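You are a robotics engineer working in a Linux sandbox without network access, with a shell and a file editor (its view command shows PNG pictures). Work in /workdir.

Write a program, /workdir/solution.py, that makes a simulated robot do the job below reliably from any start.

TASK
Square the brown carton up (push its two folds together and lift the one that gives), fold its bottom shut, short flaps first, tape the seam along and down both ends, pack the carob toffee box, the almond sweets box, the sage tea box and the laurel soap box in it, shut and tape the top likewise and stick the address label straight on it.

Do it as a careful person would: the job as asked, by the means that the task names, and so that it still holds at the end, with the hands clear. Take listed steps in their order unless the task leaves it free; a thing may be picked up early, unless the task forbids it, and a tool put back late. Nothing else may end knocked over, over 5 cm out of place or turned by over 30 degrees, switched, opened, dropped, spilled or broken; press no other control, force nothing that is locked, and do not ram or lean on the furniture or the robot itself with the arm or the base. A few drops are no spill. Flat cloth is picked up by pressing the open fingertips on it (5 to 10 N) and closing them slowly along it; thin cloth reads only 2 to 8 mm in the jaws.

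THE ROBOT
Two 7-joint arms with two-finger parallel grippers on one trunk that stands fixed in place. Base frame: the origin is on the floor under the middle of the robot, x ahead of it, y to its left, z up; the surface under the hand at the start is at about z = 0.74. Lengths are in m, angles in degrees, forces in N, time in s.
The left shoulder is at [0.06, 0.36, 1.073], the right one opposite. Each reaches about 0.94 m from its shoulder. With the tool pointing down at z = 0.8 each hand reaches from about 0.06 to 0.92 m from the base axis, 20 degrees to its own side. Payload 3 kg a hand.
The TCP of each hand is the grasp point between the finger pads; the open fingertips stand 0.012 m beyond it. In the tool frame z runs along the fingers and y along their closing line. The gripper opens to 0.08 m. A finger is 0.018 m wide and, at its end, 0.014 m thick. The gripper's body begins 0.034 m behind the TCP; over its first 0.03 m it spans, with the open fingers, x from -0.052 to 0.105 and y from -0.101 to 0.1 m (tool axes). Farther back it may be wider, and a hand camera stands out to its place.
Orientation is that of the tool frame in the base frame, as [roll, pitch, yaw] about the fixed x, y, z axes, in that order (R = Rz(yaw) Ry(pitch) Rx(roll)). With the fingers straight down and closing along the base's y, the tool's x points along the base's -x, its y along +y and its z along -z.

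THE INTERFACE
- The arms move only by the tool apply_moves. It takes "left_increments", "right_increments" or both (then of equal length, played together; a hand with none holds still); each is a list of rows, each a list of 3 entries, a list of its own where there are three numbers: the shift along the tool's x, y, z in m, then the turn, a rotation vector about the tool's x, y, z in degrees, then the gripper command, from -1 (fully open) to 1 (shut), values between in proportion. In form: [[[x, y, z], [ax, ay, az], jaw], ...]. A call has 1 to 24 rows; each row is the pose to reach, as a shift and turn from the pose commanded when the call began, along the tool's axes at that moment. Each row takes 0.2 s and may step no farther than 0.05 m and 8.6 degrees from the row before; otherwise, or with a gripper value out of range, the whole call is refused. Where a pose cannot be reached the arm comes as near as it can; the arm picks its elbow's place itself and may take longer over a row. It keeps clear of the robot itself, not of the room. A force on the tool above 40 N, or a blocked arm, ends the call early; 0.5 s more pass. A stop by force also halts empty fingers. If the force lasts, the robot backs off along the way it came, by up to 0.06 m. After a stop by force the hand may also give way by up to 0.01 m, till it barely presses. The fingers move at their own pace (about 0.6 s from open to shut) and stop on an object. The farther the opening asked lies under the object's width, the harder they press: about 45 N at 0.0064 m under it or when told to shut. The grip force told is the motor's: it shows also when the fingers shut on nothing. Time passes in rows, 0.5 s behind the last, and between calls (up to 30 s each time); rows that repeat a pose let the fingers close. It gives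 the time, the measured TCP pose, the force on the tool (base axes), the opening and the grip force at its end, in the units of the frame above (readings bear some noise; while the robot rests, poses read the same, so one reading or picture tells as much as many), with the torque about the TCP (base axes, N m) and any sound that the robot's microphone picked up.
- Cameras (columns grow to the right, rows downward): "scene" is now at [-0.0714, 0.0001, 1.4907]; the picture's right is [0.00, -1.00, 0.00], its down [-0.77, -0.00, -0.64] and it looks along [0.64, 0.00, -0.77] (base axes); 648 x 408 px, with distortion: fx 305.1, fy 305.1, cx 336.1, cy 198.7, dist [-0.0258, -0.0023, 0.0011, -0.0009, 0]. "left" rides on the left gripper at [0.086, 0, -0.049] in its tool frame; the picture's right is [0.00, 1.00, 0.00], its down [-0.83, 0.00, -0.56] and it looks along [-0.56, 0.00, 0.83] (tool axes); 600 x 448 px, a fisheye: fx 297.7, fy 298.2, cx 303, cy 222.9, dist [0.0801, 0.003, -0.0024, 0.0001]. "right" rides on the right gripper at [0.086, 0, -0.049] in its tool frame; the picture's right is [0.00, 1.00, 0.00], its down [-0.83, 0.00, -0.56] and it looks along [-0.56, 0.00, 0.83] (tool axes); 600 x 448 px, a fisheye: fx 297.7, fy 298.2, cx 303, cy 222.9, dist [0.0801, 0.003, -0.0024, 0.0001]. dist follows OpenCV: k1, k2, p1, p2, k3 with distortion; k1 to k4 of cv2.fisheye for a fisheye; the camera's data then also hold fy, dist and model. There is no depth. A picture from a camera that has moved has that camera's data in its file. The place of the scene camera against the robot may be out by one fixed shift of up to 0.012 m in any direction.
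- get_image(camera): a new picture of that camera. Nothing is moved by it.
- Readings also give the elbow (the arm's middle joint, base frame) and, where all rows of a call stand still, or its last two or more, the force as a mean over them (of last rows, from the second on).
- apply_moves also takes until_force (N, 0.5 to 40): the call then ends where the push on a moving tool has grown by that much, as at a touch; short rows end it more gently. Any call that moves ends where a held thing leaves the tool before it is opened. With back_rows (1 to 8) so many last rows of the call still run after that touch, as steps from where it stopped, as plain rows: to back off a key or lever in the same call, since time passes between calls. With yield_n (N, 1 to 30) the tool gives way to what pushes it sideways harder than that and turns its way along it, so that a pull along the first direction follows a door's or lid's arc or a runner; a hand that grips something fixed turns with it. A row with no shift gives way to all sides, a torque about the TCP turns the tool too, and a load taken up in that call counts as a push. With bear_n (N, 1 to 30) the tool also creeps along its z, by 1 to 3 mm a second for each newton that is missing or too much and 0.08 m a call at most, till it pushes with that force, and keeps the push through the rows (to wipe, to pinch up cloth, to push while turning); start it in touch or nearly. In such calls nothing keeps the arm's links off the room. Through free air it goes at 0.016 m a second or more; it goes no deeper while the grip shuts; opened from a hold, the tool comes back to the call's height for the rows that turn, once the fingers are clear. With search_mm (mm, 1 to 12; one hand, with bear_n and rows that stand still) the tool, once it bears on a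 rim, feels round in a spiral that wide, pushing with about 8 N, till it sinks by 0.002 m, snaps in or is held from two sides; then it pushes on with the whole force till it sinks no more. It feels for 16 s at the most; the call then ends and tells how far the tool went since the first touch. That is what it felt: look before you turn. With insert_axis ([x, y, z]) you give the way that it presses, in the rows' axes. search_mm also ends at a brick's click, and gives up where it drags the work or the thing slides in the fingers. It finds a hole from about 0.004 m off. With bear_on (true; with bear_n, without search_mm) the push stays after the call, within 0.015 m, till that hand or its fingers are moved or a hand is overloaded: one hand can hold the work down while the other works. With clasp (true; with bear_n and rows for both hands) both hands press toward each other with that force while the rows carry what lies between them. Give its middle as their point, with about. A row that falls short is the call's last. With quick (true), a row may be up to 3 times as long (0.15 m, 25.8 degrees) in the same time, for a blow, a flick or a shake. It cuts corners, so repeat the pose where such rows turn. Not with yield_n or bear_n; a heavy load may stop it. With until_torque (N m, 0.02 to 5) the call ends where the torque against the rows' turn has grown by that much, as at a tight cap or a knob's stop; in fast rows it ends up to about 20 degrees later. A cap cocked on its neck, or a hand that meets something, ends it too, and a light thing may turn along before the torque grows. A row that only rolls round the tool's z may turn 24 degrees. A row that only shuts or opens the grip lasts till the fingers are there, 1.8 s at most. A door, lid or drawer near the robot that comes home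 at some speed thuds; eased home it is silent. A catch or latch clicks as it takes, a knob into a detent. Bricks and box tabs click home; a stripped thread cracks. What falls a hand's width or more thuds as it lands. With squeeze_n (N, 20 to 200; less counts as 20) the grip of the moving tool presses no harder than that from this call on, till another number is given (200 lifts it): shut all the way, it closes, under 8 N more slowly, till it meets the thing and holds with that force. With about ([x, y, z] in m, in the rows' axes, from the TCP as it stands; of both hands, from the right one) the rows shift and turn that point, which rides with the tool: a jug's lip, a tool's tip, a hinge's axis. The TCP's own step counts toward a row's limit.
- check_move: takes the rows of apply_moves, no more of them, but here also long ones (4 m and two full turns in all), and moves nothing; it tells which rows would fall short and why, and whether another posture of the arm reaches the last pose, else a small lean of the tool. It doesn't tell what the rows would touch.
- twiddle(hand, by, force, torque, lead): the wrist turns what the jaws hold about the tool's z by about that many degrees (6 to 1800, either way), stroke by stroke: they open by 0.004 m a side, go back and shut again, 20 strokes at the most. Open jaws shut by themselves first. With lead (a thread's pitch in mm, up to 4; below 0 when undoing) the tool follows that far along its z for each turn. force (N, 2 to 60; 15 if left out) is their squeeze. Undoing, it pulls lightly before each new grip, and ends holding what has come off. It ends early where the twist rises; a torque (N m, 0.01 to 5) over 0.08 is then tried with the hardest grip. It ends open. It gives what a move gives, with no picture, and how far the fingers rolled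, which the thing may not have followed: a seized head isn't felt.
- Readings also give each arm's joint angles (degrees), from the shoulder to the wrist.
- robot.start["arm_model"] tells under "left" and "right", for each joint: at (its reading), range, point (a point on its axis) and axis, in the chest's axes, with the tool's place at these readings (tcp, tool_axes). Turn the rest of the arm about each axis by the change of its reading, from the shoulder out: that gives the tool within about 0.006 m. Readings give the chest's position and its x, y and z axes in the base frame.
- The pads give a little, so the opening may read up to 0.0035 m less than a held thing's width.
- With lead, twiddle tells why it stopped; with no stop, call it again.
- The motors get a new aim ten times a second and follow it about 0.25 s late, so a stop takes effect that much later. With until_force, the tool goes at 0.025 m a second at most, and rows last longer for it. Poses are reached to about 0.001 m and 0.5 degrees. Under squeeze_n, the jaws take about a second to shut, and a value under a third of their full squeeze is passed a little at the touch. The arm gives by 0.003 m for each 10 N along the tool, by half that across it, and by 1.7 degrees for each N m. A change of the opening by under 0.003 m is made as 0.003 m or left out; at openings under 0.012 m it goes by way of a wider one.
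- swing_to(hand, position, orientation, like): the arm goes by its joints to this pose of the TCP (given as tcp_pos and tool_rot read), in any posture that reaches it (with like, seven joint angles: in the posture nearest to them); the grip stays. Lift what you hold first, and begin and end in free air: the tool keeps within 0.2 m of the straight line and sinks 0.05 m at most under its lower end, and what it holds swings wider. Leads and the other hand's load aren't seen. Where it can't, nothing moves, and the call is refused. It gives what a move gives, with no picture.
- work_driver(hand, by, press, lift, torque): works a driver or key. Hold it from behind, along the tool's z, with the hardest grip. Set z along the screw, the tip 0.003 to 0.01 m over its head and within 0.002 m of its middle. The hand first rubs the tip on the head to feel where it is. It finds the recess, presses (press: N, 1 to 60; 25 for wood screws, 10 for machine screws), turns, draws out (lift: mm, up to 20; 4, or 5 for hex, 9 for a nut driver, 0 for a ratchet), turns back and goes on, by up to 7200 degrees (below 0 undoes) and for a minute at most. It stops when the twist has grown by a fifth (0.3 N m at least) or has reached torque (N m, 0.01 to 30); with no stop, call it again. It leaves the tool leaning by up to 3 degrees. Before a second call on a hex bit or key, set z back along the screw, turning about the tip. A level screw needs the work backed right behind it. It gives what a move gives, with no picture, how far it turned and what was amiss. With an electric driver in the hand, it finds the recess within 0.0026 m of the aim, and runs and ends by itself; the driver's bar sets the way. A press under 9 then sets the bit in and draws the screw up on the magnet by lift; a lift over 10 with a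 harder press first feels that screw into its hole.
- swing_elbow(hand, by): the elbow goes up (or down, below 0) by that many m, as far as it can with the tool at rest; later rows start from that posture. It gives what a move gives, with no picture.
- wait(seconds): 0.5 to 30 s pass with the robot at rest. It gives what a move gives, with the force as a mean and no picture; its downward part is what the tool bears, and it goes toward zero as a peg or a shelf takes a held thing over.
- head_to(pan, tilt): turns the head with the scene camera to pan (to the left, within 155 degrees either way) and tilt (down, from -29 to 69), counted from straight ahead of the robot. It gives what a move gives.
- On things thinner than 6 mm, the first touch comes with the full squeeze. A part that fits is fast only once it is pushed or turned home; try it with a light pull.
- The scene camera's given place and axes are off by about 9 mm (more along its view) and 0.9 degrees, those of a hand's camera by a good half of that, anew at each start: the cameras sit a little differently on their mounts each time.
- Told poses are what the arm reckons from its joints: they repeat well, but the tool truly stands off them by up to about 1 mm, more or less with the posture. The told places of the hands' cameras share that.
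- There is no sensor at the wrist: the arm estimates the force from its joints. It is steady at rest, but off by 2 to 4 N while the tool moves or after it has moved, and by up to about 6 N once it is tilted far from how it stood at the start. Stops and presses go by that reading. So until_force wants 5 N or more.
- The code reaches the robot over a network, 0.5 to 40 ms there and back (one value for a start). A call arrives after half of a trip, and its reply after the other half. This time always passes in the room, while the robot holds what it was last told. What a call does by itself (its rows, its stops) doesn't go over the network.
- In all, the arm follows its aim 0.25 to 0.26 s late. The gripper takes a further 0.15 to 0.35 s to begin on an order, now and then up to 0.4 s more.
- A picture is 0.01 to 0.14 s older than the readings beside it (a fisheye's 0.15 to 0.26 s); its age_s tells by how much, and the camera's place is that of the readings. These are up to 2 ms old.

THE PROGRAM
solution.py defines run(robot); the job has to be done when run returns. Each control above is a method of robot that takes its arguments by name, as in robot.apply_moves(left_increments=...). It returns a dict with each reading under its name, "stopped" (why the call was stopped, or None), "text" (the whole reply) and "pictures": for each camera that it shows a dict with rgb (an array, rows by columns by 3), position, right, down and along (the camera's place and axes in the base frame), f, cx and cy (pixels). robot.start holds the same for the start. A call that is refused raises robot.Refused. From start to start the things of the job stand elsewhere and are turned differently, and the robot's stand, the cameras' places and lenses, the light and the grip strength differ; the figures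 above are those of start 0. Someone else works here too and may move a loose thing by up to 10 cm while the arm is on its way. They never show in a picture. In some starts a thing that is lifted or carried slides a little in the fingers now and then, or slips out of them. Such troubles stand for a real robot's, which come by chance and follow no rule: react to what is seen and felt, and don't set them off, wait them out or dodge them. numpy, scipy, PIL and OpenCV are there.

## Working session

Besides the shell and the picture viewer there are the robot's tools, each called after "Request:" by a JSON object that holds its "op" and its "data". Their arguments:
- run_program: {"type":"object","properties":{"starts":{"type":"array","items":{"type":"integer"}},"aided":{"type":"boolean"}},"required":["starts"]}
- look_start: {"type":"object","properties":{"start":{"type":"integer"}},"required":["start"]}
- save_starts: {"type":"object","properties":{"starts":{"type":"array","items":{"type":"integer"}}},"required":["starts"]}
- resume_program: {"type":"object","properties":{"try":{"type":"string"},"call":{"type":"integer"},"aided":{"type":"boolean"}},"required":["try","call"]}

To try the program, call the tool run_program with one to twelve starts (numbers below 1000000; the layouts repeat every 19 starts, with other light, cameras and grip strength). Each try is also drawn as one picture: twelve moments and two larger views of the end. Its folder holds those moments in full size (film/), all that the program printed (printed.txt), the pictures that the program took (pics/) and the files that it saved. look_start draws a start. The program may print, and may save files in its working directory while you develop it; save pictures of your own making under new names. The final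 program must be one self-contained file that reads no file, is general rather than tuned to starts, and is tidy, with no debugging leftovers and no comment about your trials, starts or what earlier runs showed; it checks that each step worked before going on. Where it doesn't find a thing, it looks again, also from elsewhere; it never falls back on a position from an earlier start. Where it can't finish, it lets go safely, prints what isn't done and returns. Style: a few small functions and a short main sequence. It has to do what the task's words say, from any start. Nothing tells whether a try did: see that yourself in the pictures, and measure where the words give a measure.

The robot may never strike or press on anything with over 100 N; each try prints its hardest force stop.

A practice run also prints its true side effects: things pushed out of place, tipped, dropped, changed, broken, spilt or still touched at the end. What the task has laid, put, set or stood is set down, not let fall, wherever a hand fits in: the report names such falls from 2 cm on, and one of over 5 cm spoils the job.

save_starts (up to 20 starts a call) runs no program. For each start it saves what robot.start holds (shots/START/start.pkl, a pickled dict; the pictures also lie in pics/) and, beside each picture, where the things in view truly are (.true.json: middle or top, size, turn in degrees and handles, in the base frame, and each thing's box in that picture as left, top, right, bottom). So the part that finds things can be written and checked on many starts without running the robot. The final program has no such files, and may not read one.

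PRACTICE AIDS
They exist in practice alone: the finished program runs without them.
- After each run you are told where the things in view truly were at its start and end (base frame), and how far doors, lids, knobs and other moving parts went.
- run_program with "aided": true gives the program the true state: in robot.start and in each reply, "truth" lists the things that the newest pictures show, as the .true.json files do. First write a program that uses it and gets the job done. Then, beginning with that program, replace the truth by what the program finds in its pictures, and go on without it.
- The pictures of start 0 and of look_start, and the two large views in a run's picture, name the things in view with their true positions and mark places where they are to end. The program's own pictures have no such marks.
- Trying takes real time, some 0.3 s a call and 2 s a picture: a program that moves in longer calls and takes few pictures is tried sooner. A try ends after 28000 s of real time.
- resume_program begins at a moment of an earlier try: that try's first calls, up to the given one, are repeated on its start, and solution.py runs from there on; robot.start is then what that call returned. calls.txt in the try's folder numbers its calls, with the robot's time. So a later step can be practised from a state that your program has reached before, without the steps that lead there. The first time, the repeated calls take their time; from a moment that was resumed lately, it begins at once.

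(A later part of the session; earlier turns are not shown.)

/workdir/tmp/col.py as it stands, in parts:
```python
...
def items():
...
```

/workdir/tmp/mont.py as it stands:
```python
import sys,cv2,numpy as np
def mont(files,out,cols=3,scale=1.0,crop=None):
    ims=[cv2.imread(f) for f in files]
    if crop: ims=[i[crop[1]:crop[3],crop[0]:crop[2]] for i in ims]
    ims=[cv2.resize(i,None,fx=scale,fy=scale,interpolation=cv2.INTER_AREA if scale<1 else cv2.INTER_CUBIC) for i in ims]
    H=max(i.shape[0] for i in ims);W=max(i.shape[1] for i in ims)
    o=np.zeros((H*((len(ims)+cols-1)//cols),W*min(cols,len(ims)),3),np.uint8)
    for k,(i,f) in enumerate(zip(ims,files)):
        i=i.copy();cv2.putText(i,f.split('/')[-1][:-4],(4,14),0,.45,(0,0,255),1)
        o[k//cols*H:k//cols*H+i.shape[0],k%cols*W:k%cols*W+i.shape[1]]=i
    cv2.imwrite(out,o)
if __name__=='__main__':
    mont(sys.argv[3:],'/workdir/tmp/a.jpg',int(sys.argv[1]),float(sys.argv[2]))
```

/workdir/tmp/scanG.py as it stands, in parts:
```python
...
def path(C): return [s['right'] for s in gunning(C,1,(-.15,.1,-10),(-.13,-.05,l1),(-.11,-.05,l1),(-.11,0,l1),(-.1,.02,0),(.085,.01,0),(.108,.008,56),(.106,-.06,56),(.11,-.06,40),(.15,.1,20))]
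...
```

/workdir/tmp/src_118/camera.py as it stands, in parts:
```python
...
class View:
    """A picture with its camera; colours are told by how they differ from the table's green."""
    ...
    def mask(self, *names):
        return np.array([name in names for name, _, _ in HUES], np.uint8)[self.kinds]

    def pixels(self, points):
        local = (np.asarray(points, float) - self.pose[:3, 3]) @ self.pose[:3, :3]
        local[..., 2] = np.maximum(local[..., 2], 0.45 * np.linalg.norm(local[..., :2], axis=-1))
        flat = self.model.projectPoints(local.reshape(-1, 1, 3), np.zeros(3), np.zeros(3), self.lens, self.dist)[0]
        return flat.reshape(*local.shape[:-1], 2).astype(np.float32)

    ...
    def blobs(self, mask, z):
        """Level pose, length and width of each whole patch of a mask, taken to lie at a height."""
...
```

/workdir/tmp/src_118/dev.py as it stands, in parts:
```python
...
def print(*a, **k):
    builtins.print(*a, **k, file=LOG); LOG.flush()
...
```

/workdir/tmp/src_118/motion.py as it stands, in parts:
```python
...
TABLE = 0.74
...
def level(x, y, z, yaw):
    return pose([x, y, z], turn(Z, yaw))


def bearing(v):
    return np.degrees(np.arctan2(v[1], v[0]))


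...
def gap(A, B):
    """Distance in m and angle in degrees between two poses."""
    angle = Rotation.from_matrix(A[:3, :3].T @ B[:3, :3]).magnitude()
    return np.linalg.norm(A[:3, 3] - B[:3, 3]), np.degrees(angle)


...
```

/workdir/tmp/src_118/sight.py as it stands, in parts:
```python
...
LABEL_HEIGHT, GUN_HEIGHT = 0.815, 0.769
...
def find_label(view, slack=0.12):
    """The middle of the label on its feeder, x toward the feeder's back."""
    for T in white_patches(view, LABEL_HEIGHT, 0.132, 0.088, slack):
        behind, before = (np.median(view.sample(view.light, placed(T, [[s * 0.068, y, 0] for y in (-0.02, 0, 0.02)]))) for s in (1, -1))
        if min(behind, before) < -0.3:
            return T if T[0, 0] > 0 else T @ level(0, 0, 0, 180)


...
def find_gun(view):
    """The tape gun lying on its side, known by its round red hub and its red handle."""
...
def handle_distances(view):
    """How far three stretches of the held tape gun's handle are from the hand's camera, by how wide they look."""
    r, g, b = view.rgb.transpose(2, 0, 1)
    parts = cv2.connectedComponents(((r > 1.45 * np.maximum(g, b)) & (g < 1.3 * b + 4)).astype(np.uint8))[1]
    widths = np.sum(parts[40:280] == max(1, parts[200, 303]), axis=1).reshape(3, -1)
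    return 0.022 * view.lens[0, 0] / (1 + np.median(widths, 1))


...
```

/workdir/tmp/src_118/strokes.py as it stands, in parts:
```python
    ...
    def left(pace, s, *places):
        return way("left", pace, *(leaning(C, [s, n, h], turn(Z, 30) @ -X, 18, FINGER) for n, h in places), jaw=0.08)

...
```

View /workdir/tmp/a.jpg

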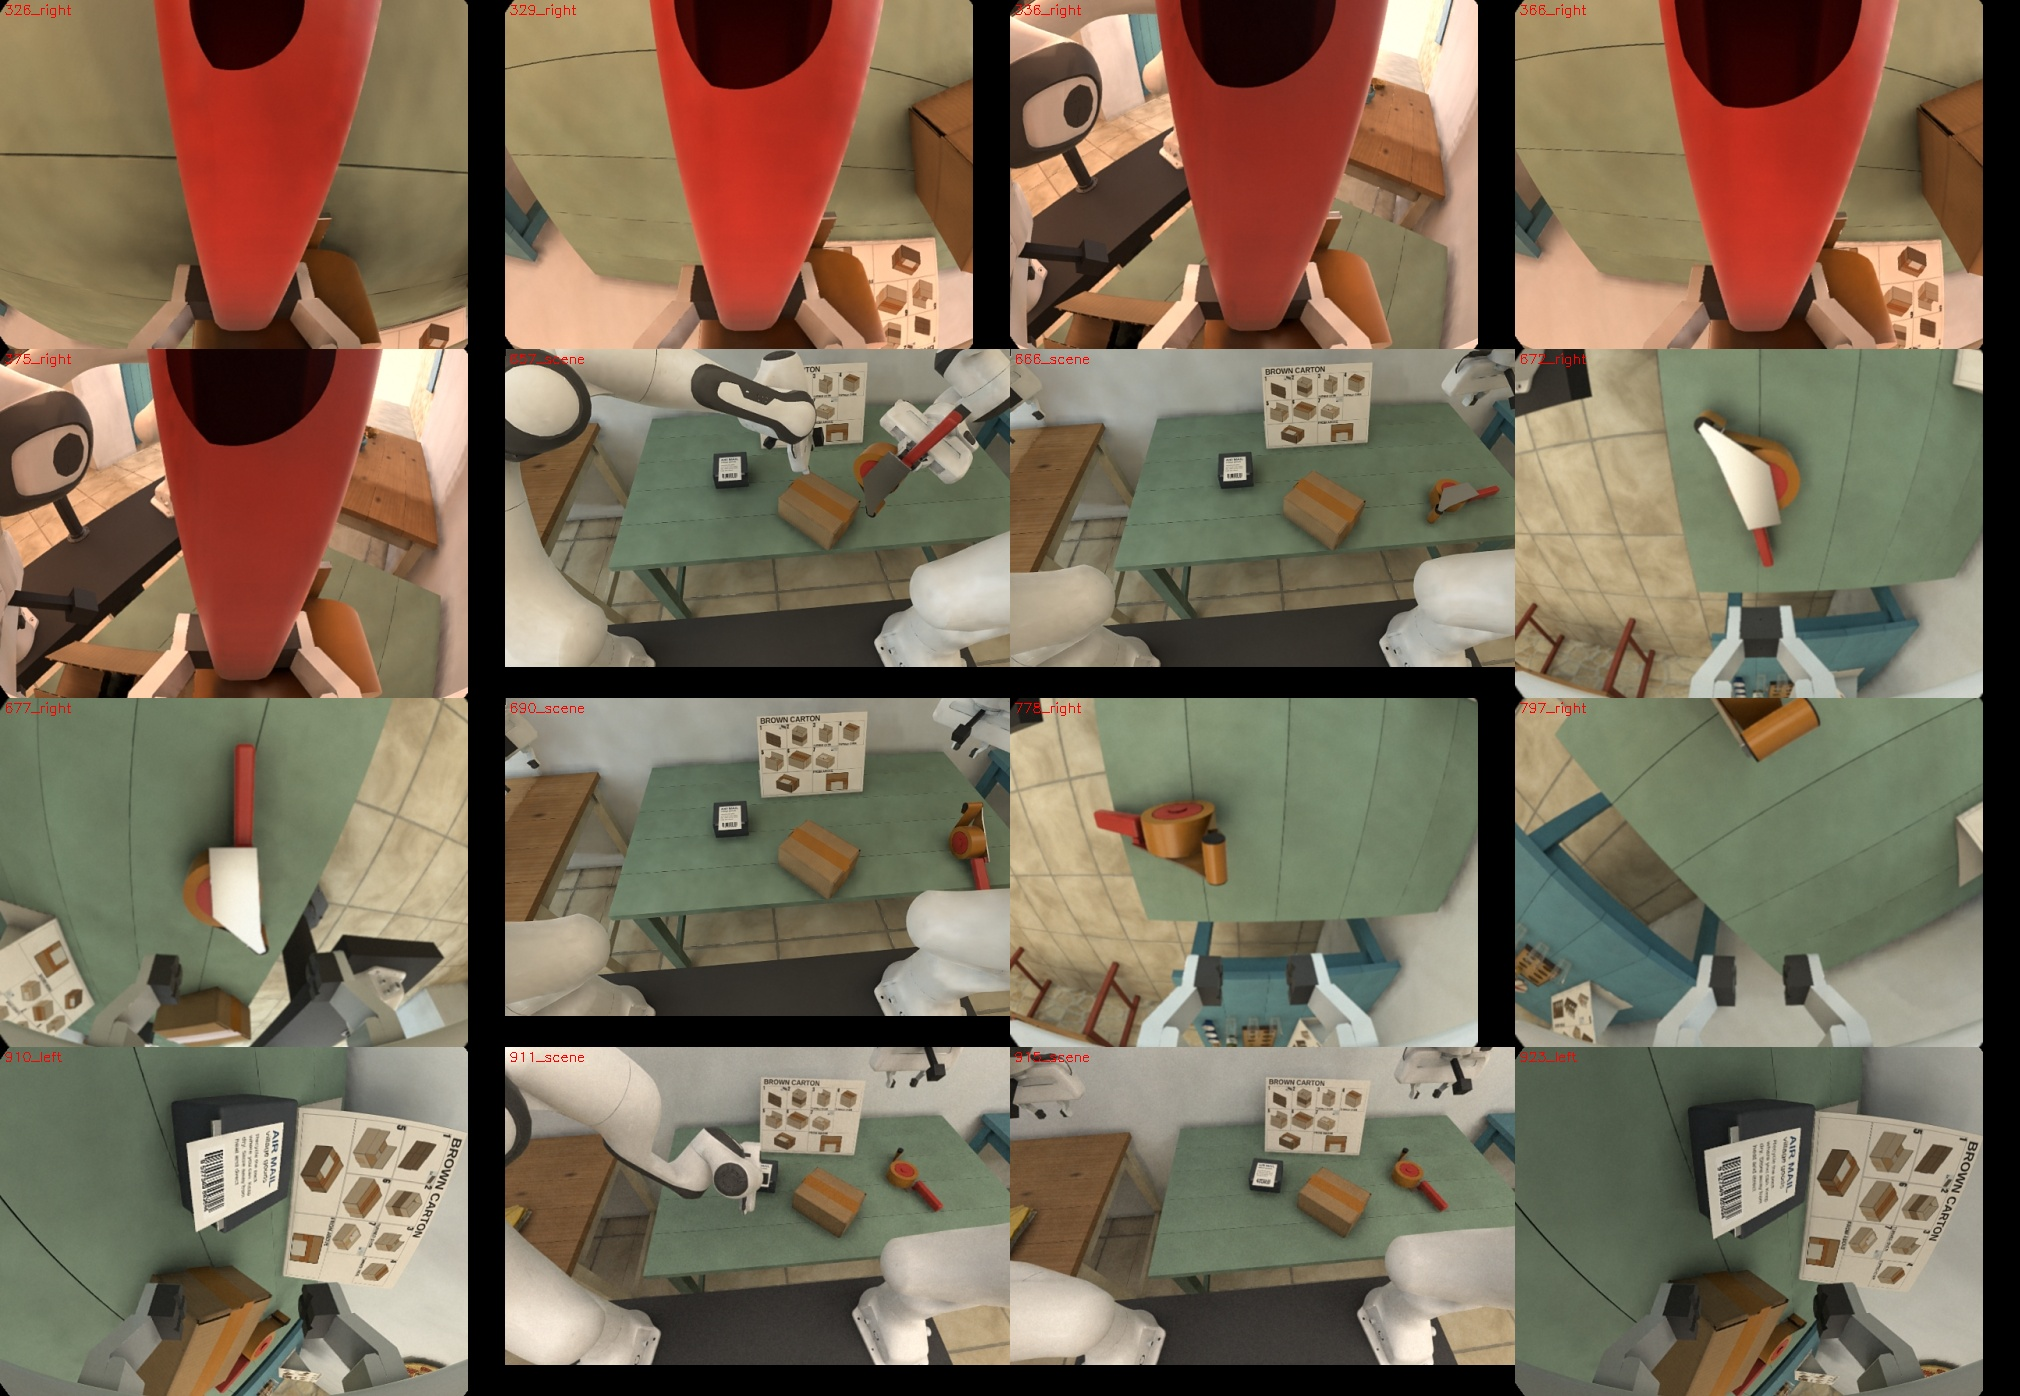

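```bash
cd /workdir && cat > tmp/pv.py <<'E'
import sys,json,glob,os
SRC=os.environ.get('SRC','/workdir/src')
for _p in 'motion reach arms strokes camera sight layout scene job'.split(): exec(compile(open(f'{SRC}/{_p}.py').read(),_p+'.py','exec'))
np.set_printoptions(precision=4,suppress=True,linewidth=180)
def V(f):
    s=json.load(open(f[:-4]+'.json')); s['rgb']=cv2.imread(f)[...,::-1].copy(); return View(s,f.split('_')[-1][:-4])
def fp(T): return None if T is None else '(%.3f,%.3f,%.3f,%.0f,up%.1f)'%(*T[:3,3],bearing(T[:,0]),T[2,2])
E
python3 - <<'E'
exec(open('tmp/pv.py').read())
for n in (326,329,336,363,366,375,401,404,413):
    v=V(f'runs/119_start125/pics/{n}_right.png'); print(n,handle_distances(v), v.rgb[200,303], v.rgb[150,500])
for f in sorted(glob.glob('runs/119_start131/pics/*left.png'))[-5:]:
    v=V(f); white=(v.light>.2)&(v.mask('table')==0)
    print(f[-12:],fp(find_label(v)),[(fp(T),round(a,3),round(b,3)) for T,a,b in v.blobs(white.astype(np.uint8),LABEL_HEIGHT) if .08<a<.2])
cv2.imwrite('tmp/w.png',white.astype(np.uint8)*255)
for f in sorted(glob.glob('runs/119_start121/pics/*.png')):
    n=int(f.split('/')[-1].split('_')[0])
    if 660<n<830:
        v=V(f); print(f[-13:],fp(find_gun(v)),[(round(a,3),round(b,3)) for T,a,b in v.blobs(v.mask('red'),GUN_HEIGHT+.026) if gap(T,level(.43,-.7,.78,0))[0]<.2])
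E
sed -n 334,345p src/layout.py; grep -n "def on_nose" -B22 -A62 src/strokes.py
```

```text
326 [6.5494 6.5494 6.5494] [186.5281  44.7296  30.4486] [137.7503 123.9118  88.1048]
329 [6.5494 6.5494 6.5494] [197.725   48.7473  33.0278] [115.1998 100.4571  68.8931]
336 [0.0286 0.0298 0.0334] [142.8627  42.7272  31.7242] [191.7343 125.6886  82.7369]
363 [6.5494 6.5494 6.5494] [203.4187  50.109   33.9485] [156.1929 140.3354  99.5889]
366 [6.5494 6.5494 6.5494] [191.6451  46.8119  31.6746] [102.6668  88.6681  60.9456]
375 [0.0275 0.0298 0.033 ] [144.7143  43.1394  31.7169] [185.7203 121.8281  79.7964]
401 [6.5494 6.5494 6.5494] [180.2574  43.0851  28.8632] [136.8606 123.6938  88.0286]
404 [6.5494 6.5494 6.5494] [187.1643  45.2934  30.817 ] [97.1542 84.5683 57.5953]
413 [0.0307 0.0309 0.0338] [147.9688  50.1664  37.5837] [194.888  127.4221  82.2622]
910_left.png None [('(0.390,-0.519,0.815,93,up1.0)', np.float64(0.093), np.float64(0.012)), ('(0.561,-0.037,0.815,167,up1.0)', np.float64(0.13), np.float64(0.102))]
923_left.png None [('(0.657,-1.009,0.815,175,up1.0)', np.float64(0.107), np.float64(0.063)), ('(0.560,-0.038,0.815,166,up1.0)', np.float64(0.13), np.float64(0.102))]
931_left.png None [('(1.397,-2.394,0.815,-155,up1.0)', np.float64(0.107), np.float64(0.01)), ('(0.561,-0.037,0.815,166,up1.0)', np.float64(0.13), np.float64(0.102))]
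941_left.png None [('(1.407,-2.413,0.815,-154,up1.0)', np.float64(0.109), np.float64(0.011)), ('(0.651,-1.021,0.815,178,up1.0)', np.float64(0.094), np.float64(0.051)), ('(0.561,-0.037,0.815,166,up1.0)', np.float64(0.13), np.float64(0.101))]
953_left.png None [('(0.561,-0.038,0.815,167,up1.0)', np.float64(0.131), np.float64(0.102))]
666_scene.png (0.457,-0.691,0.769,108,up-1.0) [(np.float64(0.131), np.float64(0.031)), (np.float64(0.05), np.float64(0.02))]
667_scene.png (0.457,-0.692,0.769,108,up-1.0) [(np.float64(0.128), np.float64(0.03)), (np.float64(0.05), np.float64(0.019))]
672_right.png (0.485,-0.682,0.769,103,up-1.0) [(np.float64(0.1), np.float64(0.024)), (np.float64(0.059), np.float64(0.022))]
677_right.png (0.475,-0.674,0.769,103,up-1.0) [(np.float64(0.063), np.float64(0.021)), (np.float64(0.128), np.float64(0.023))]
690_scene.png None [(np.float64(0.142), np.float64(0.053)), (np.float64(0.098), np.float64(0.045))]
694_scene.png None [(np.float64(0.162), np.float64(0.054)), (np.float64(0.098), np.float64(0.045))]
697_scene.png None []
700_scene.png None [(np.float64(0.153), np.float64(0.053)), (np.float64(0.094), np.float64(0.041))]
703_scene.png (0.559,-0.768,0.784,-35,up0.0) [(np.float64(0.131), np.float64(0.052)), (np.float64(0.101), np.float64(0.045))]
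706_scene.png None [(np.float64(0.163), np.float64(0.053)), (np.float64(0.099), np.float64(0.045))]
710_scene.png None [(np.float64(0.163), np.float64(0.053)), (np.float64(0.099), np.float64(0.045))]
713_scene.png None []
716_scene.png None [(np.float64(0.152), np.float64(0.053)), (np.float64(0.093), np.float64(0.041))]
719_scene.png (0.559,-0.766,0.784,-34,up0.0) [(np.float64(0.133), np.float64(0.051)), (np.float64(0.102), np.float64(0.045))]
/724_left.png None []
/727_left.png None []
730_right.png None []
733_right.png None [(np.float64(0.075), np.float64(0.032))]
736_right.png None []
744_scene.png None [(np.float64(0.155), np.float64(0.054)), (np.float64(0.098), np.float64(0.046))]
748_scene.png None [(np.float64(0.166), np.float64(0.054)), (np.float64(0.098), np.float64(0.046))]
751_scene.png None []
754_scene.png None [(np.float64(0.155), np.float64(0.052)), (np.float64(0.093), np.float64(0.04))]
757_scene.png (0.559,-0.766,0.784,-34,up0.0) [(np.float64(0.135), np.float64(0.052)), (np.float64(0.102), np.float64(0.045))]
760_scene.png None [(np.float64(0.163), np.float64(0.053)), (np.float64(0.101), np.float64(0.045))]
764_scene.png None [(np.float64(0.165), np.float64(0.053)), (np.float64(0.1), np.float64(0.045))]
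767_scene.png None []
770_scene.png None [(np.float64(0.154), np.float64(0.052)), (np.float64(0.095), np.float64(0.04))]
773_scene.png (0.559,-0.766,0.784,-33,up0.0) [(np.float64(0.135), np.float64(0.053)), (np.float64(0.103), np.float64(0.045))]
778_right.png None [(np.float64(0.095), np.float64(0.05)), (np.float64(0.074), np.float64(0.021))]
781_scene.png None [(np.float64(0.094), np.float64(0.044)), (np.float64(0.1), np.float64(0.045))]
785_scene.png None [(np.float64(0.164), np.float64(0.053)), (np.float64(0.1), np.float64(0.045))]
788_scene.png None []
791_scene.png None [(np.float64(0.154), np.float64(0.053)), (np.float64(0.094), np.float64(0.041))]
794_scene.png (0.559,-0.766,0.784,-33,up0.0) [(np.float64(0.134), np.float64(0.053)), (np.float64(0.103), np.float64(0.045))]
797_right.png None []
804_right.png None []
807_scene.png None [(np.float64(0.06), np.float64(0.022)), (np.float64(0.099), np.float64(0.045))]
811_scene.png None [(np.float64(0.167), np.float64(0.053)), (np.float64(0.099), np.float64(0.044))]
814_scene.png None []
817_scene.png None [(np.float64(0.157), np.float64(0.053)), (np.float64(0.096), np.float64(0.041))]
820_scene.png (0.559,-0.766,0.784,-33,up0.0) [(np.float64(0.137), np.float64(0.053)), (np.float64(0.103), np.float64(0.045))]
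823_right.png None [(np.float64(0.094), np.float64(0.05)), (np.float64(0.074), np.float64(0.02))]
826_scene.png None [(np.float64(0.092), np.float64(0.044)), (np.float64(0.098), np.float64(0.045))]
    if G[2, 2] > 0.5:
        return None if able(taking_gun(G), -0.15) else choose_slide(arms, table, G)
    if G[2, 2] < -0.5:
        return choose_bed(arms, table, G) or choose_slide(arms, table, G)
    return next((partial(toppling, side=side) for side in (1, -1) if able(toppling(G, side))), None)
219-
220-def toppling(G, side):
221-    """The right fingers push over the tape gun that stands on its edge."""
222-    def tips(out, height):
223-        return at_level(pose(placed(G, [0.037, 0, side * out]), aim(-Z, -G[:3, 0])), TABLE + TIP + height)
224-
225-    return (way("right", FAST, tips(0, 0.27), jaw=0.022) + way("right", EASY, tips(0.075, 0.14))
226-            + way("right", 0.005, tips(0.075, 0.084), tips(0.045, 0.084), tips(0, 0.105), tips(-0.035, 0.11), until=TOUCH)
227-            + way("right", EASY, tips(-0.035, 0.25)))
228-
229-
230-SLIDING_GRIPS = [pose([along, 0, 0.005], turn(Y, -tilt) @ aim(-Z, side * X))
231-                 for along, tilt, side in ((-0.05, 0, 1), (-0.05, 0, -1), (-0.12, 0, 1), (-0.12, 0, -1), (-0.12, 30, 1), (-0.08, -22, -1))]
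232-
233-
234-def sliding(G, goal, grip):
235-    """The right hand takes the tape gun by its handle, whichever side is up, and slides it over the table."""
236-    track = [level(*placed(F, -0.017 * Y), bearing(F[:, 0])) @ grip for F in [G, *leg(G, goal, 4)]]
237-    return (way("right", FAST, hovering(track[0], 0.22), jaw=0.06) + grasping("right", track[0], 0.06)
238-            + way("right", SLOW, *(hovering(T, 0.002) for T in track)) + releasing("right", track[-1], 0.06, 1.0))
239-
240-
241:def on_nose(G, rise):
242-    """The tape gun with its handle raised from where it lies."""
243-    return G @ turned(np.eye(4), [0.15, 0, -0.029], Y, rise)
244-
245-
246-def righting(G, goal):
247-    """The right hand lifts the upturned tape gun by the end of its handle, which swivels between the fingers,
248-    turns it round, stands it on its nose and lays it down the right way up."""
249-    def grip(swivel, along=-0.13):
250-        return pose([along, -0.017, 0], turn(Y, -swivel) @ aim(-Z, X))
251-
252-    taken, leaned = hovering(G @ grip(180, -0.121), -0.006), on_nose(goal, 65) @ grip(120)
253-    up, hanging = at_level(taken, 1.07), at_level(shifted(leaned, 0.06 * goal[:3, 0]), 1.07)
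254-    yaw = (bearing(goal[:, 0]) - bearing(G[:, 0]) + 90) % 360 - 270
255-    across = [pose(blend(up, hanging, share)[:3, 3], turn(Z, share * yaw) @ up[:3, :3]) for share in (0.33, 0.67, 1)]
256-    down = [on_nose(goal, rise) @ grip(swivel) for rise, swivel in ((57, 108), (45, 90), (30, 70), (15, 50), (1, 30))]
257-    return (way("right", FAST, shifted(taken, 0.04 * G[:3, 0] + 0.22 * Z), jaw=0.06) + grasping("right", taken, 0.06) + way("right", SLOW, up)
258-            + way("right", EASY, *across, hanging, hovering(hanging, -0.03)) + way("right", 0.006, leaned, *down) + releasing("right", down[-1], 0.06, 0.95))
259-
260-
261-def gunning(C, grip, pace, *places):
262-    """Steps with the gun's roller at places (along the seam, above it, forward lean of the handle)."""
263-    spins = [turn(Y, lean) @ np.column_stack([-Z, -X, Y]) for _, _, lean in places]
264-    return way("right", pace, *(C @ pose([s, 0, h] - R @ ROLLER, R) @ grip for (s, h, _), R in zip(places, spins)))
265-
266-
267-def taping(C, lean, grip=GRIP):
268-    """The stages of laying a strip up one end, along the seam and down the other end, while the left hand holds the carton."""
269-    def left(pace, s, *places):
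270-        return way("left", pace, *(leaning(C, [s, n, h], turn(Z, 30) @ -X, 18, FINGER) for n, h in places), jaw=0.08)
271-
272-    roll = partial(gunning, C, grip)
273-    return dict(
274-        near=left(EASY, 0.065, (-0.008, 0.12), (-0.008, 0.02)) + left(0.005, 0.065, (-0.004, -0.006))
275-        + roll(EASY, (-0.145, 0.1, 0), (-0.145, -0.01, 0), (-0.14, -0.044, 0)),
276-        before=roll(CREEP, (-0.13, -0.044, 0)),
277-        up=roll(0.003, (-0.11, -0.024, 0)),
278-        rim=roll(0.006, (-0.11, -0.008, 0)),
279-        onto=roll(0.006, (-0.11, 0.019, 0), (-0.103, 0.022, 0), (-0.092, 0.021, 0)),
280-        start=roll(0.006, (-0.07, 0.0105, 0)),
281-        along=left(BRISK, 0.065, (-0.004, 0.02), (-0.2, 0.05)) + roll(0.01, (0.085, 0.0105, 10)),
282-        over=left(FAST, -0.065, (-0.2, 0.06), (-0.05, 0.05)) + left(EASY, -0.065, (0, 0.03), (0, 0.01)) + left(CREEP, -0.065, (0, -0.005))
283-        + roll(0.006, (0.1, 0.01, 30), (0.112, 0.015, 48), (0.122, 0.003, lean), (0.123, -0.012, lean)) + roll(CREEP, (0.121, -0.012, lean)),
284-        down=roll(0.003, (0.108, -0.037, lean)),
285-        cut=roll(CREEP, (0.11, -0.047, 56), (0.111, -0.047, 47), (0.113, -0.047, 40)),
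286-        away=roll(EASY, (0.14, -0.045, 38), (0.15, 0.1, 20)) + left(EASY, -0.065, (0, 0.12)))
287-
288-
289-def carrying(hand, C, goal, square=90):
290-    """The hands pinch the short flaps, pull the tube square and slide it to a goal."""
291-    def pinch(share, height=0.053):
292-        along = SIDE[hand] * turn(Z, square + share * (91 - square)) @ X
293-        return leaning(blend(C, goal, share), SIDE[hand] * LONG * X + 0.05 * along + height * Z, along, 10)
294-
295-    track = [pinch(share) for share in np.linspace(0, 1, 2 + int(gap(C, goal)[1] / 6))]
296-    return (way(hand, FAST, pinch(0, 0.13), jaw=0.04) + way(hand, EASY, track[0]) + way(hand, EASY, track[0], jaw=0)
297-            + way(hand, 0.011, *track[1:]) + way(hand, EASY, track[-1], jaw=0.03) + way(hand, FAST, pinch(1, 0.13)))
298-
299-
300-LABEL_GRIPS = [level(0, 0, 0, roll) for roll in (0, 180)]
301-
302-
303-def slanted(F, grip, *places):
```

```bash
cd /workdir && export OMP_NUM_THREADS=1 && ls -d runs/* | wc -l && python3 - <<'E'
exec(open('tmp/pv.py').read())
import pickle
held={}
for d in sorted(glob.glob('runs/*')):
    if int(d.split('/')[1][:3])<85: continue
    for f in sorted(glob.glob(d+'/pics/*right.png'),key=lambda f:int(f.split('/')[-1].split('_')[0])):
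        i=cv2.imread(f,cv2.IMREAD_REDUCED_COLOR_2)
        if i is None: continue
        p=i[[90,120,150,180],151].astype(float)
        if (p[:,2]>1.6*p[:,1]).all() and (p[:,2]>1.6*p[:,0]).all() and (p[:,1]<1.9*p[:,0]+4).all(): held.setdefault(d,[]).append(f)
pickle.dump(held,open('tmp/held.pkl','wb')); print(len(held),sum(map(len,held.values())))
R=[]
for d,fs in held.items():
    i=cv2.imread(fs[0])[...,::-1].astype(float); h=np.median(i[190:280,290:316].reshape(-1,3),0); t=np.median(i[60:200,20:100].reshape(-1,3),0)
    R.append([*np.log((h+8)[::2]/(h+8)[1]),*np.log((t+8)[::2]/(t+8)[1]),h[0],t[1]])
R=np.array(R); print(np.percentile(R,[0,5,25,50,75,95,100],axis=0))
E
```

```text
277
76 436
[[  0.4595  -0.539   -0.1806  -0.3851 101.      89.    ]
 [  0.9417  -0.199   -0.1561  -0.2531 106.75   104.    ]
 [  0.9869  -0.1701  -0.126   -0.2024 128.     115.    ]
 [  1.0145  -0.137   -0.0989  -0.1728 140.     128.    ]
 [  1.0367  -0.1109  -0.0667  -0.1462 150.25   136.    ]
 [  1.0701  -0.0877  -0.0154  -0.1123 169.     149.25  ]
 [  1.0986  -0.0583   0.3156  -0.0933 176.     165.    ]]
```

```bash
cd /workdir && export OMP_NUM_THREADS=1 && ls shots | tr '\n' ' '; cat > tmp/casts.py <<'E'
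exec(open('/workdir/tmp/pv.py').read())
seen={}
for d in sorted(glob.glob('runs/*_start*'))+sorted(glob.glob('shots/*')):
    s=d.split('start')[-1].split('/')[-1]
    if os.path.exists(d+'/pics/000_right.png') and s.isdigit(): seen.setdefault(int(s),d)
R=[]
for s,d in sorted(seen.items()):
    for c in ('left','right','scene'):
        v=V(f'{d}/pics/000_{c}.png'); P=np.array([[[x,y,TABLE] for x in np.arange(.35,.8,.01)] for y in np.arange(-.75,.4,.01)])
        px=v.pixels(P); rgb=cv2.remap(v.rgb,px,None,cv2.INTER_NEAREST).reshape(-1,3); rgb=rgb[rgb.sum(1)>60]
        h=np.log(rgb+8); h=h[:,::2]-h[:,1:2]; k=h.sum(1)<-.12
        t=np.median(h[k],0); R.append((s,c,*t,np.median(rgb[k,1]),*(v.green[::2]-v.green[1])))
A=np.array([r[2:] for r in R]); print(len(seen)); print(np.percentile(A,[0,1,5,25,50,75,95,99,100],axis=0))
for r in sorted(R,key=lambda r:-abs(r[2]-r[3]-np.median(A[:,0]-A[:,1])))[:22]: print(r[:2],np.array(r[2:]))
E
python3 tmp/casts.py; python3 tmp/mont.py 4 0.6 runs/119_start125/pics/000_{left,right,scene}.png runs/119_start125/pics/{304_right,313_left,314_right,315_scene,320_right}.png
```

```text
0 1 10 11 12 13 14 15 16 17 18 2 3 4 5 6 7 8 9 79
[[ -0.2488  -0.3196  87.1494  -0.2615  -0.2592]
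 [ -0.2303  -0.226   96.1806  -0.2345  -0.2268]
 [ -0.2021  -0.2051 101.0714  -0.2087  -0.1993]
 [ -0.1632  -0.1633 112.6344  -0.1734  -0.1602]
 [ -0.1452  -0.1358 123.0702  -0.1505  -0.1314]
 [ -0.1158  -0.1137 132.4466  -0.1238  -0.1103]
 [ -0.0859  -0.0832 147.6553  -0.0919  -0.078 ]
 [ -0.0673  -0.0539 156.4029  -0.0718  -0.0496]
 [  0.0917  -0.0417 169.8366  -0.0202  -0.0343]]
(125, 'right') [  0.0917  -0.3196 140.988   -0.0202  -0.2592]
(6, 'left') [ -0.2488  -0.0471 141.1779  -0.2615  -0.0343]
(1, 'scene') [ -0.2305  -0.0481 127.4687  -0.2328  -0.0495]
(78, 'right') [ -0.0767  -0.2244 131.1191  -0.0825  -0.228 ]
(98, 'scene') [ -0.2328  -0.0643 133.9259  -0.2338  -0.0609]
(117, 'right') [ -0.0796  -0.2236 113.337   -0.0818  -0.2247]
(104, 'left') [ -0.2299  -0.0649 110.2835  -0.2447  -0.0499]
(3, 'left') [ -0.2002  -0.0417 153.8563  -0.2111  -0.0427]
(111, 'left') [ -0.0791  -0.2146 110.0855  -0.0979  -0.1938]
(123, 'right') [ -0.0784  -0.2115 140.3123  -0.082   -0.2057]
(127, 'scene') [ -0.0872  -0.2191 117.373   -0.0987  -0.1994]
(102, 'right') [ -0.0818  -0.2119 122.888   -0.0879  -0.2097]
(121, 'scene') [-0.1057 -0.2355 99.6852 -0.1127 -0.2326]
(13, 'right') [ -0.068   -0.1977 132.3777  -0.0728  -0.192 ]
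(88, 'left') [ -0.2205  -0.0756 150.14    -0.2347  -0.0719]
(84, 'right') [ -0.0695  -0.193  134.8118  -0.0776  -0.1964]
(14, 'right') [ -0.0655  -0.1869 115.7321  -0.0688  -0.1915]
(121, 'right') [ -0.106   -0.2268 111.2173  -0.1206  -0.2196]
(89, 'right') [ -0.0668  -0.1868 142.1936  -0.0712  -0.1837]
(111, 'right') [ -0.0876  -0.2013 107.3769  -0.0932  -0.1999]
(90, 'right') [ -0.0868  -0.194  116.5934  -0.0929  -0.1879]
(127, 'left') [ -0.1113  -0.216  132.4138  -0.1283  -0.2029]
```

View /workdir/tmp/a.jpg

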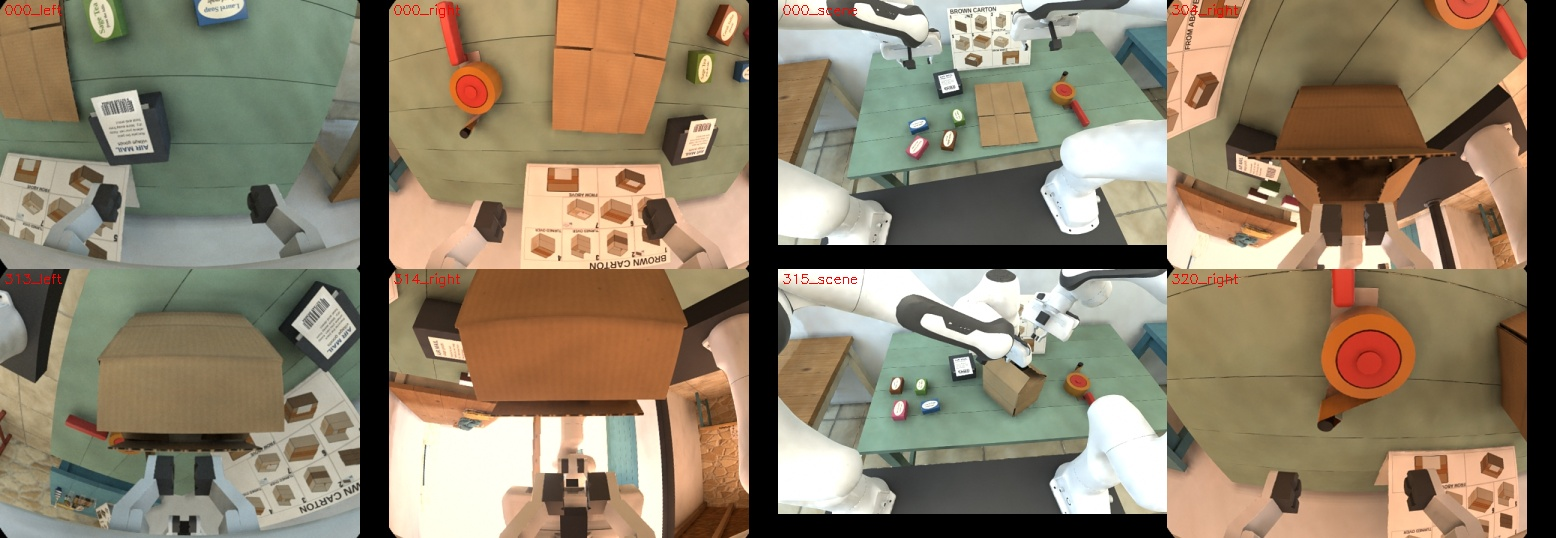

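Request:
{"op": "save_starts", "data": {"starts": [1000,1001,1002,1003,1004,1005,1006,1007,1008,1009,1010,1011,1012,1013,1014,1015,1016,1017,1018,1019]}}

```text
shots/1000: start.pkl, pics/000_scene.true.json, pics/000_right.true.json, pics/000_left.true.json
shots/1001: start.pkl, pics/000_scene.true.json, pics/000_right.true.json, pics/000_left.true.json
shots/1002: start.pkl, pics/000_scene.true.json, pics/000_right.true.json, pics/000_left.true.json
shots/1003: start.pkl, pics/000_scene.true.json, pics/000_right.true.json, pics/000_left.true.json
shots/1004: start.pkl, pics/000_scene.true.json, pics/000_right.true.json, pics/000_left.true.json
shots/1005: start.pkl, pics/000_scene.true.json, pics/000_right.true.json, pics/000_left.true.json
shots/1006: start.pkl, pics/000_scene.true.json, pics/000_right.true.json, pics/000_left.true.json
shots/1007: start.pkl, pics/000_scene.true.json, pics/000_right.true.json, pics/000_left.true.json
shots/1008: start.pkl, pics/000_scene.true.json, pics/000_right.true.json, pics/000_left.true.json
shots/1009: start.pkl, pics/000_scene.true.json, pics/000_right.true.json, pics/000_left.true.json
shots/1010: start.pkl, pics/000_scene.true.json, pics/000_right.true.json, pics/000_left.true.json
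shots/1011: start.pkl, pics/000_scene.true.json, pics/000_right.true.json, pics/000_left.true.json
shots/1012: start.pkl, pics/000_scene.true.json, pics/000_right.true.json, pics/000_left.true.json
shots/1013: start.pkl, pics/000_scene.true.json, pics/000_right.true.json, pics/000_left.true.json
shots/1014: start.pkl, pics/000_scene.true.json, pics/000_right.true.json, pics/000_left.true.json
shots/1015: start.pkl, pics/000_scene.true.json, pics/000_right.true.json, pics/000_left.true.json
shots/1016: start.pkl, pics/000_scene.true.json, pics/000_right.true.json, pics/000_left.true.json
shots/1017: start.pkl, pics/000_scene.true.json, pics/000_right.true.json, pics/000_left.true.json
shots/1018: start.pkl, pics/000_scene.true.json, pics/000_right.true.json, pics/000_left.true.json
shots/1019: start.pkl, pics/000_scene.true.json, pics/000_right.true.json, pics/000_left.true.json
```

```bash
cd /workdir; grep -n "View(" src/*.py tmp/sim.py tmp/trap.py tmp/why.py; cat tmp/sim.py | sed -n 12,140p
```

```text
src/scene.py:28:        return View(robot.get_image(camera=camera)["pictures"][camera], camera, self.mounts[camera])
    """gap between the lowest blocks of two things"""
    pts=np.array([[x,y,0,0] for x in np.linspace(-1,1,7) for y in np.linspace(-1,1,7)])
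    def one(a,b): return min(float(clearance(np.column_stack([placed(at_level(p,0),pts[:,:3]*h),pts[:,3]]),[(at_level(q,0),g) for q,g in b])) for p,h in a)
    return min(one(A,B),one(B,A))
def corner(table):
    t=table[:,0]; return np.array([t[:,0].max()-.76,t[:,1].max(),0])
def flat_block(F): return [block_around(F,lying(*F[:2,3],bearing(F[:,0]),2))]
def make(seed):
    rng=np.random.default_rng(seed); s=LAY[seed%19]; W=dict(places={k:v.copy() for k,v in s['places'].items()},table=s['table'].copy(),carton=s['carton'].copy(),first=s['first'])
    if seed<38: return W,rng
    sh=np.array([rng.uniform(.2,.35),rng.uniform(.35,.55),0])-corner(s['table']); sh=np.clip(sh,-.05,.05)
    W['table']=(W['table']+sh[:2]).astype(np.float32)
    while True:
        j=lambda T,d,a: shifted(T,sh+np.r_[rng.uniform(-d,d,2),0])@level(0,0,0,rng.uniform(-a,a))
        P={k:j(v,.025,10) for k,v in s['places'].items() if k not in BOXES}
        mid=s['carton']@pose(.075*X); C=j(mid,.03,25 if rng.random()<.7 else 180)@pose(-.075*X)
        bl={k:blocks_of(k,v) for k,v in P.items()}; bl['carton']=flat_block(C); ks=list(bl)
        if all(rect_gap(bl[a],bl[b])>.012 for i,a in enumerate(ks) for b in ks[:i]) and inside(W['table'],placed(C,.075*X))>.13: break
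    c=corner(W['table'])
    for name in BOXES:
        for _ in range(2000):
            B=level(c[0]+rng.uniform(.08,.36),c[1]-rng.uniform(.17,.48),TABLE+BOXES[name][2],rng.uniform(-180,180)); b=blocks_of(name,B)
            if all(rect_gap(b,o)>(.025 if k in BOXES else .015) for k,o in bl.items()) and all(gap(B,P[k])[0]>.095 for k in BOXES if k in P): break
        P[name]=B; bl[name]=b
    W['places']=P; W['carton']=C
    return W,rng
class Fake:
    class Refused(Exception): pass
    def __init__(s,W,rng,slip,moves):
        s.W,s.rng,s.start=W,rng,W['first']; s.L={h:Linkage(s.start,h) for h in HANDS}; s.q={h:s.L[h].zero.copy() for h in HANDS}
        s.cmd={h:s.tcp(h) for h in HANDS}; s.w={h:.08 for h in HANDS}; s.held={}; s.t=0; s.n=0; s.notes=[]; s.slip=slip; s.moves=moves; s.packed=set(); s.scene=None; s.doom=None; s.grip=rng.uniform(15,30)
    def note(s,x):
        say('   !',x)
        if x not in s.notes: s.notes.append(x)
    def tcp(s,h): p,R=s.L[h].forward(s.q[h][None])[:2]; return pose(p[0],R[0])
    def reading(s,stopped=None):
        s.n+=1; o=dict(stopped=stopped,t=s.t,heard='rip')
        for h in HANDS:
            T=s.tcp(h); o.update({h+'_tcp_pos':T[:3,3].tolist(),h+'_tool_rot':Rotation.from_matrix(T[:3,:3]).as_euler('xyz',degrees=True).tolist(),h+'_force':[0,0,0],h+'_torque':[0,0,0],h+'_gripper_width':s.w[h],h+'_gripper_force':s.grip,h+'_joint angles':s.q[h].tolist()})
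        return o
    def wait(s,seconds): s.t+=seconds+.5; return s.reading()
    def obstacles(s,name): 
        bl=[b for k,v in s.W['places'].items() if k!=name and k not in s.packed and k not in [x[0] for x in s.held.values()] for b in blocks_of(k,v)[:(1 if k=='label' else 9)]]
        C=s.W['carton']; return bl+([] if s.scene.shape is lying and False else [(hovering(C,.04),np.array([LONG,WIDE,.04]))] if s.scene.shape is not lying else flat_block(C))
    def land(s,name,B,fall):
        P=s.W['places']; C=s.W['carton']
        if name=='tape gun': P[name]=at_level(level(*B[:3,3],bearing(B[:,0])),GUN_HEIGHT); return
        if s.scene.shape is TOP_UP and (np.abs(placed(np.linalg.inv(C),B[:3,3])[:2])<[LONG,WIDE]).all(): s.packed.add(name); P[name]=level(*B[:3,3],bearing(B[:,0])); return
        if inside(s.W['table'],B[:3,3])<.005: s.note('FLOOR'); raise SystemError('floor')
        B=level(*B[:2,3],TABLE+BOXES[name][2],bearing(B[:,0]))
        if fall:
            for k in range(400):
                N=shifted(B,np.r_[s.rng.normal(0,.003+.0004*k,2),0])@level(0,0,0,s.rng.normal(0,5+k/4))
                if rect_gap(blocks_of(name,N),s.obstacles(name))>.001 and inside(s.W['table'],N[:3,3])>.03: B=N; break
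        P[name]=B
    def meddle(s,name):
        P=s.W['places']
        for k in range(200):
            a=s.rng.uniform(0,360); N=shifted(P[name],s.rng.uniform(.04,.1)*turn(Z,a)[:,0])@level(0,0,0,s.rng.uniform(-20,20))
            if rect_gap(blocks_of(name,N),s.obstacles(name))>.008 and inside(s.W['table'],N[:3,3])>.05: say('   someone moves',name,fp(P[name]),fp(N)); P[name]=N; return
    def sense(s,h):
        L=s.L[h]; b=L.balls(s.q[h]); P=s.W['places']
        for k in ('label','leaflet','tape gun'):
            if k in P and not (k=='tape gun' and s.scene.step in ('tape','return_gun','stow_gun') and h=='right') and not (k=='label' and s.scene.step=='stick_label'):
                c=float(clearance(b,blocks_of(k,P[k])))
                if c<-.004: s.note('HIT %s %s in %s'%(h,k,s.scene.step))
        for k in BOXES:
            if k not in s.packed and k not in [x[0] for x in s.held.values()] and clearance(b[:-2],blocks_of(k,P[k]))<-.004: s.note('HIT %s %s in %s'%(h,k[:5],s.scene.step))
        if apart(b,s.L[other_hand(h)].balls(s.q[other_hand(h)]))<-.025: s.note('HIT arms in '+s.scene.step)
        T=s.tcp(h); wr=np.hypot(*(T[:3,3]-.2*T[:3,2]-L.points[1])[:2])
        if wr<.33 and T[2,3]<.93 and T[2,2]<-.7 and s.scene.busy: s.note('near %s %.2f'%(h,wr) if not any(x.startswith('near') for x in s.notes) else s.notes[0])
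        if h in s.held and s.held[h][0] in BOXES and inside(s.W['table'],T[:3,3])<.02: s.note('over edge')
    def jaws(s,h,want):
        T=s.tcp(h); P=s.W['places']
        if h in s.held:
            name,G=s.held[h]
            if want>s.w[h]: del s.held[h]; s.land(name,T@G,(T@G)[2,3]>.84); s.w[h]=want
            return
        if want<s.w[h]:
            for name in (*BOXES,'tape gun'):
                if name in s.packed: continue
                wd=BOXES[name][1] if name in BOXES else .022; c=P[name] if name in BOXES else P[name]@GRIP
                if want<wd<s.w[h] and np.linalg.norm((c[:3,3]-T[:3,3])*[1,1,2])<.02:
                    s.held[h]=(name,np.linalg.inv(T)@P[name]); s.w[h]=wd; s.doom=s.t+s.rng.uniform(1,9) if name in BOXES and s.rng.random()<s.slip else None; return
        s.w[h]=want
    def shove(s,h,before):
        T=s.tcp(h); tip=placed(T,TIP*Z); P=s.W['places']
        if h in s.held or s.w[h]>.025: return
        for name in BOXES:
            if name in s.packed or tip[2]>P[name][2,3]: continue
            u=placed(np.linalg.inv(P[name]),tip)[:2]; pen=np.array(BOXES[name][:2])/2+.011-np.abs(u)
            if (pen>0).all():
                if placed(before,TIP*Z)[2]>P[name][2,3]: s.note('LAND on '+name[:5])
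                k=pen.argmin(); P[name]=P[name]@pose(-np.sign(u[k])*pen[k]*np.eye(3)[k])@level(0,0,0,s.rng.normal(0,1.5))
                if rect_gap(blocks_of(name,P[name]),blocks_of('label',P['label'])[:1])<-.004: s.note('box pushed into feeder')
    def apply_moves(s,left_increments=None,right_increments=None,**k):
        rows={h:r for h,r in zip(HANDS,(left_increments,right_increments)) if r}; base=dict(s.cmd); s.t+=.5
        for i in range(len(next(iter(rows.values())))):
            s.t+=.2
            for h,r in rows.items():
                T=base[h]@pose(r[i][0],Rotation.from_rotvec(r[i][1],degrees=True).as_matrix()); before=s.tcp(h); s.cmd[h]=T
                s.q[h]=s.L[h].toward(s.q[h][None]+s.rng.normal(0,.5*NOISE,7),T,5)[0][0]; s.jaws(h,(1-r[i][2])*.04); s.shove(h,before); s.sense(h)
                if h in s.held and s.doom and s.t>s.doom and T[2,3]>.8:
                    name,G=s.held.pop(h); s.land(name,s.tcp(h)@G,True); s.doom=None; s.w[h]=0; say('   slip',name,fp(s.W['places'][name])); s.cmd={h:s.tcp(h) for h in HANDS}; return s.reading('slip')
        if any(not close(s.tcp(h),s.cmd[h],.018,6) for h in rows): s.cmd={h:s.tcp(h) for h in HANDS}
        return s.reading()
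    def swing_to(s,hand,position,orientation,like):
        T=pose(position,Rotation.from_euler('xyz',orientation,degrees=True).as_matrix()); q,miss=s.L[hand].toward(np.array(like,float)[None],T,30)
        if miss[0]>.003: raise s.Refused()
        q0=s.q[hand]
        for f in np.linspace(0,1,9)[1:]:
            s.q[hand]=q0+f*(q[0]-q0)
            if hand in s.held and s.held[hand][0] in BOXES and inside(s.W['table'],s.tcp(hand)[:3,3])<.02: s.note('swing over edge')
        s.t+=3; s.cmd[hand]=T; return s.reading()
class Blind(Scene):
    step=''; busy=False
    def view(s,camera,gaze=None): return None
    def seek(s,name,finder,*v): return s.carton
    def find(s,name,*views):
        R=s.arms.robot
        if views and name in BOXES and R.moves and name not in R.packed and R.rng.random()<.4: R.moves-=1; R.meddle(name)
        s.note(name,shifted(R.W['places'][name],np.r_[R.rng.normal(0,.001,2),0]))
    def survey(s):
        W=s.arms.robot.W; s.arms.ready(HOME); s.table=W['table']
        for n in W['places']: s.find(n)
        s.expect(W['carton'],(lying,[2]))
    def calibrate(s): pass
    def look(s):
        R=s.arms.robot
```

Request:
{"op": "save_starts", "data": {"starts": [1020,1021,1022,1023,1024,1025,1026,1027,1028,1029,1030,1031,1032,1033,1034,1035,1036,1037,1038,1039]}}

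```text
shots/1020: start.pkl, pics/000_scene.true.json, pics/000_right.true.json, pics/000_left.true.json
shots/1021: start.pkl, pics/000_scene.true.json, pics/000_right.true.json, pics/000_left.true.json
shots/1022: start.pkl, pics/000_scene.true.json, pics/000_right.true.json, pics/000_left.true.json
shots/1023: start.pkl, pics/000_scene.true.json, pics/000_right.true.json, pics/000_left.true.json
shots/1024: start.pkl, pics/000_scene.true.json, pics/000_right.true.json, pics/000_left.true.json
shots/1025: start.pkl, pics/000_scene.true.json, pics/000_right.true.json, pics/000_left.true.json
shots/1026: start.pkl, pics/000_scene.true.json, pics/000_right.true.json, pics/000_left.true.json
shots/1027: start.pkl, pics/000_scene.true.json, pics/000_right.true.json, pics/000_left.true.json
shots/1028: start.pkl, pics/000_scene.true.json, pics/000_right.true.json, pics/000_left.true.json
shots/1029: start.pkl, pics/000_scene.true.json, pics/000_right.true.json, pics/000_left.true.json
shots/1030: start.pkl, pics/000_scene.true.json, pics/000_right.true.json, pics/000_left.true.json
shots/1031: start.pkl, pics/000_scene.true.json, pics/000_right.true.json, pics/000_left.true.json
shots/1032: start.pkl, pics/000_scene.true.json, pics/000_right.true.json, pics/000_left.true.json
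shots/1033: start.pkl, pics/000_scene.true.json, pics/000_right.true.json, pics/000_left.true.json
shots/1034: start.pkl, pics/000_scene.true.json, pics/000_right.true.json, pics/000_left.true.json
shots/1035: start.pkl, pics/000_scene.true.json, pics/000_right.true.json, pics/000_left.true.json
shots/1036: start.pkl, pics/000_scene.true.json, pics/000_right.true.json, pics/000_left.true.json
shots/1037: start.pkl, pics/000_scene.true.json, pics/000_right.true.json, pics/000_left.true.json
shots/1038: start.pkl, pics/000_scene.true.json, pics/000_right.true.json, pics/000_left.true.json
shots/1039: start.pkl, pics/000_scene.true.json, pics/000_right.true.json, pics/000_left.true.json
```

Request:
{"op": "save_starts", "data": {"starts": [1040,1041,1042,1043,1044,1045,1046,1047,1048,1049,1050,1051,1052,1053,1054,1055,1056,1057,1058,1059]}}

```text
shots/1040: start.pkl, pics/000_scene.true.json, pics/000_right.true.json, pics/000_left.true.json
shots/1041: start.pkl, pics/000_scene.true.json, pics/000_right.true.json, pics/000_left.true.json
shots/1042: start.pkl, pics/000_scene.true.json, pics/000_right.true.json, pics/000_left.true.json
shots/1043: start.pkl, pics/000_scene.true.json, pics/000_right.true.json, pics/000_left.true.json
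shots/1044: start.pkl, pics/000_scene.true.json, pics/000_right.true.json, pics/000_left.true.json
shots/1045: start.pkl, pics/000_scene.true.json, pics/000_right.true.json, pics/000_left.true.json
shots/1046: start.pkl, pics/000_scene.true.json, pics/000_right.true.json, pics/000_left.true.json
shots/1047: start.pkl, pics/000_scene.true.json, pics/000_right.true.json, pics/000_left.true.json
shots/1048: start.pkl, pics/000_scene.true.json, pics/000_right.true.json, pics/000_left.true.json
shots/1049: start.pkl, pics/000_scene.true.json, pics/000_right.true.json, pics/000_left.true.json
shots/1050: start.pkl, pics/000_scene.true.json, pics/000_right.true.json, pics/000_left.true.json
shots/1051: start.pkl, pics/000_scene.true.json, pics/000_right.true.json, pics/000_left.true.json
shots/1052: start.pkl, pics/000_scene.true.json, pics/000_right.true.json, pics/000_left.true.json
shots/1053: start.pkl, pics/000_scene.true.json, pics/000_right.true.json, pics/000_left.true.json
shots/1054: start.pkl, pics/000_scene.true.json, pics/000_right.true.json, pics/000_left.true.json
shots/1055: start.pkl, pics/000_scene.true.json, pics/000_right.true.json, pics/000_left.true.json
shots/1056: start.pkl, pics/000_scene.true.json, pics/000_right.true.json, pics/000_left.true.json
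shots/1057: start.pkl, pics/000_scene.true.json, pics/000_right.true.json, pics/000_left.true.json
shots/1058: start.pkl, pics/000_scene.true.json, pics/000_right.true.json, pics/000_left.true.json
shots/1059: start.pkl, pics/000_scene.true.json, pics/000_right.true.json, pics/000_left.true.json
```

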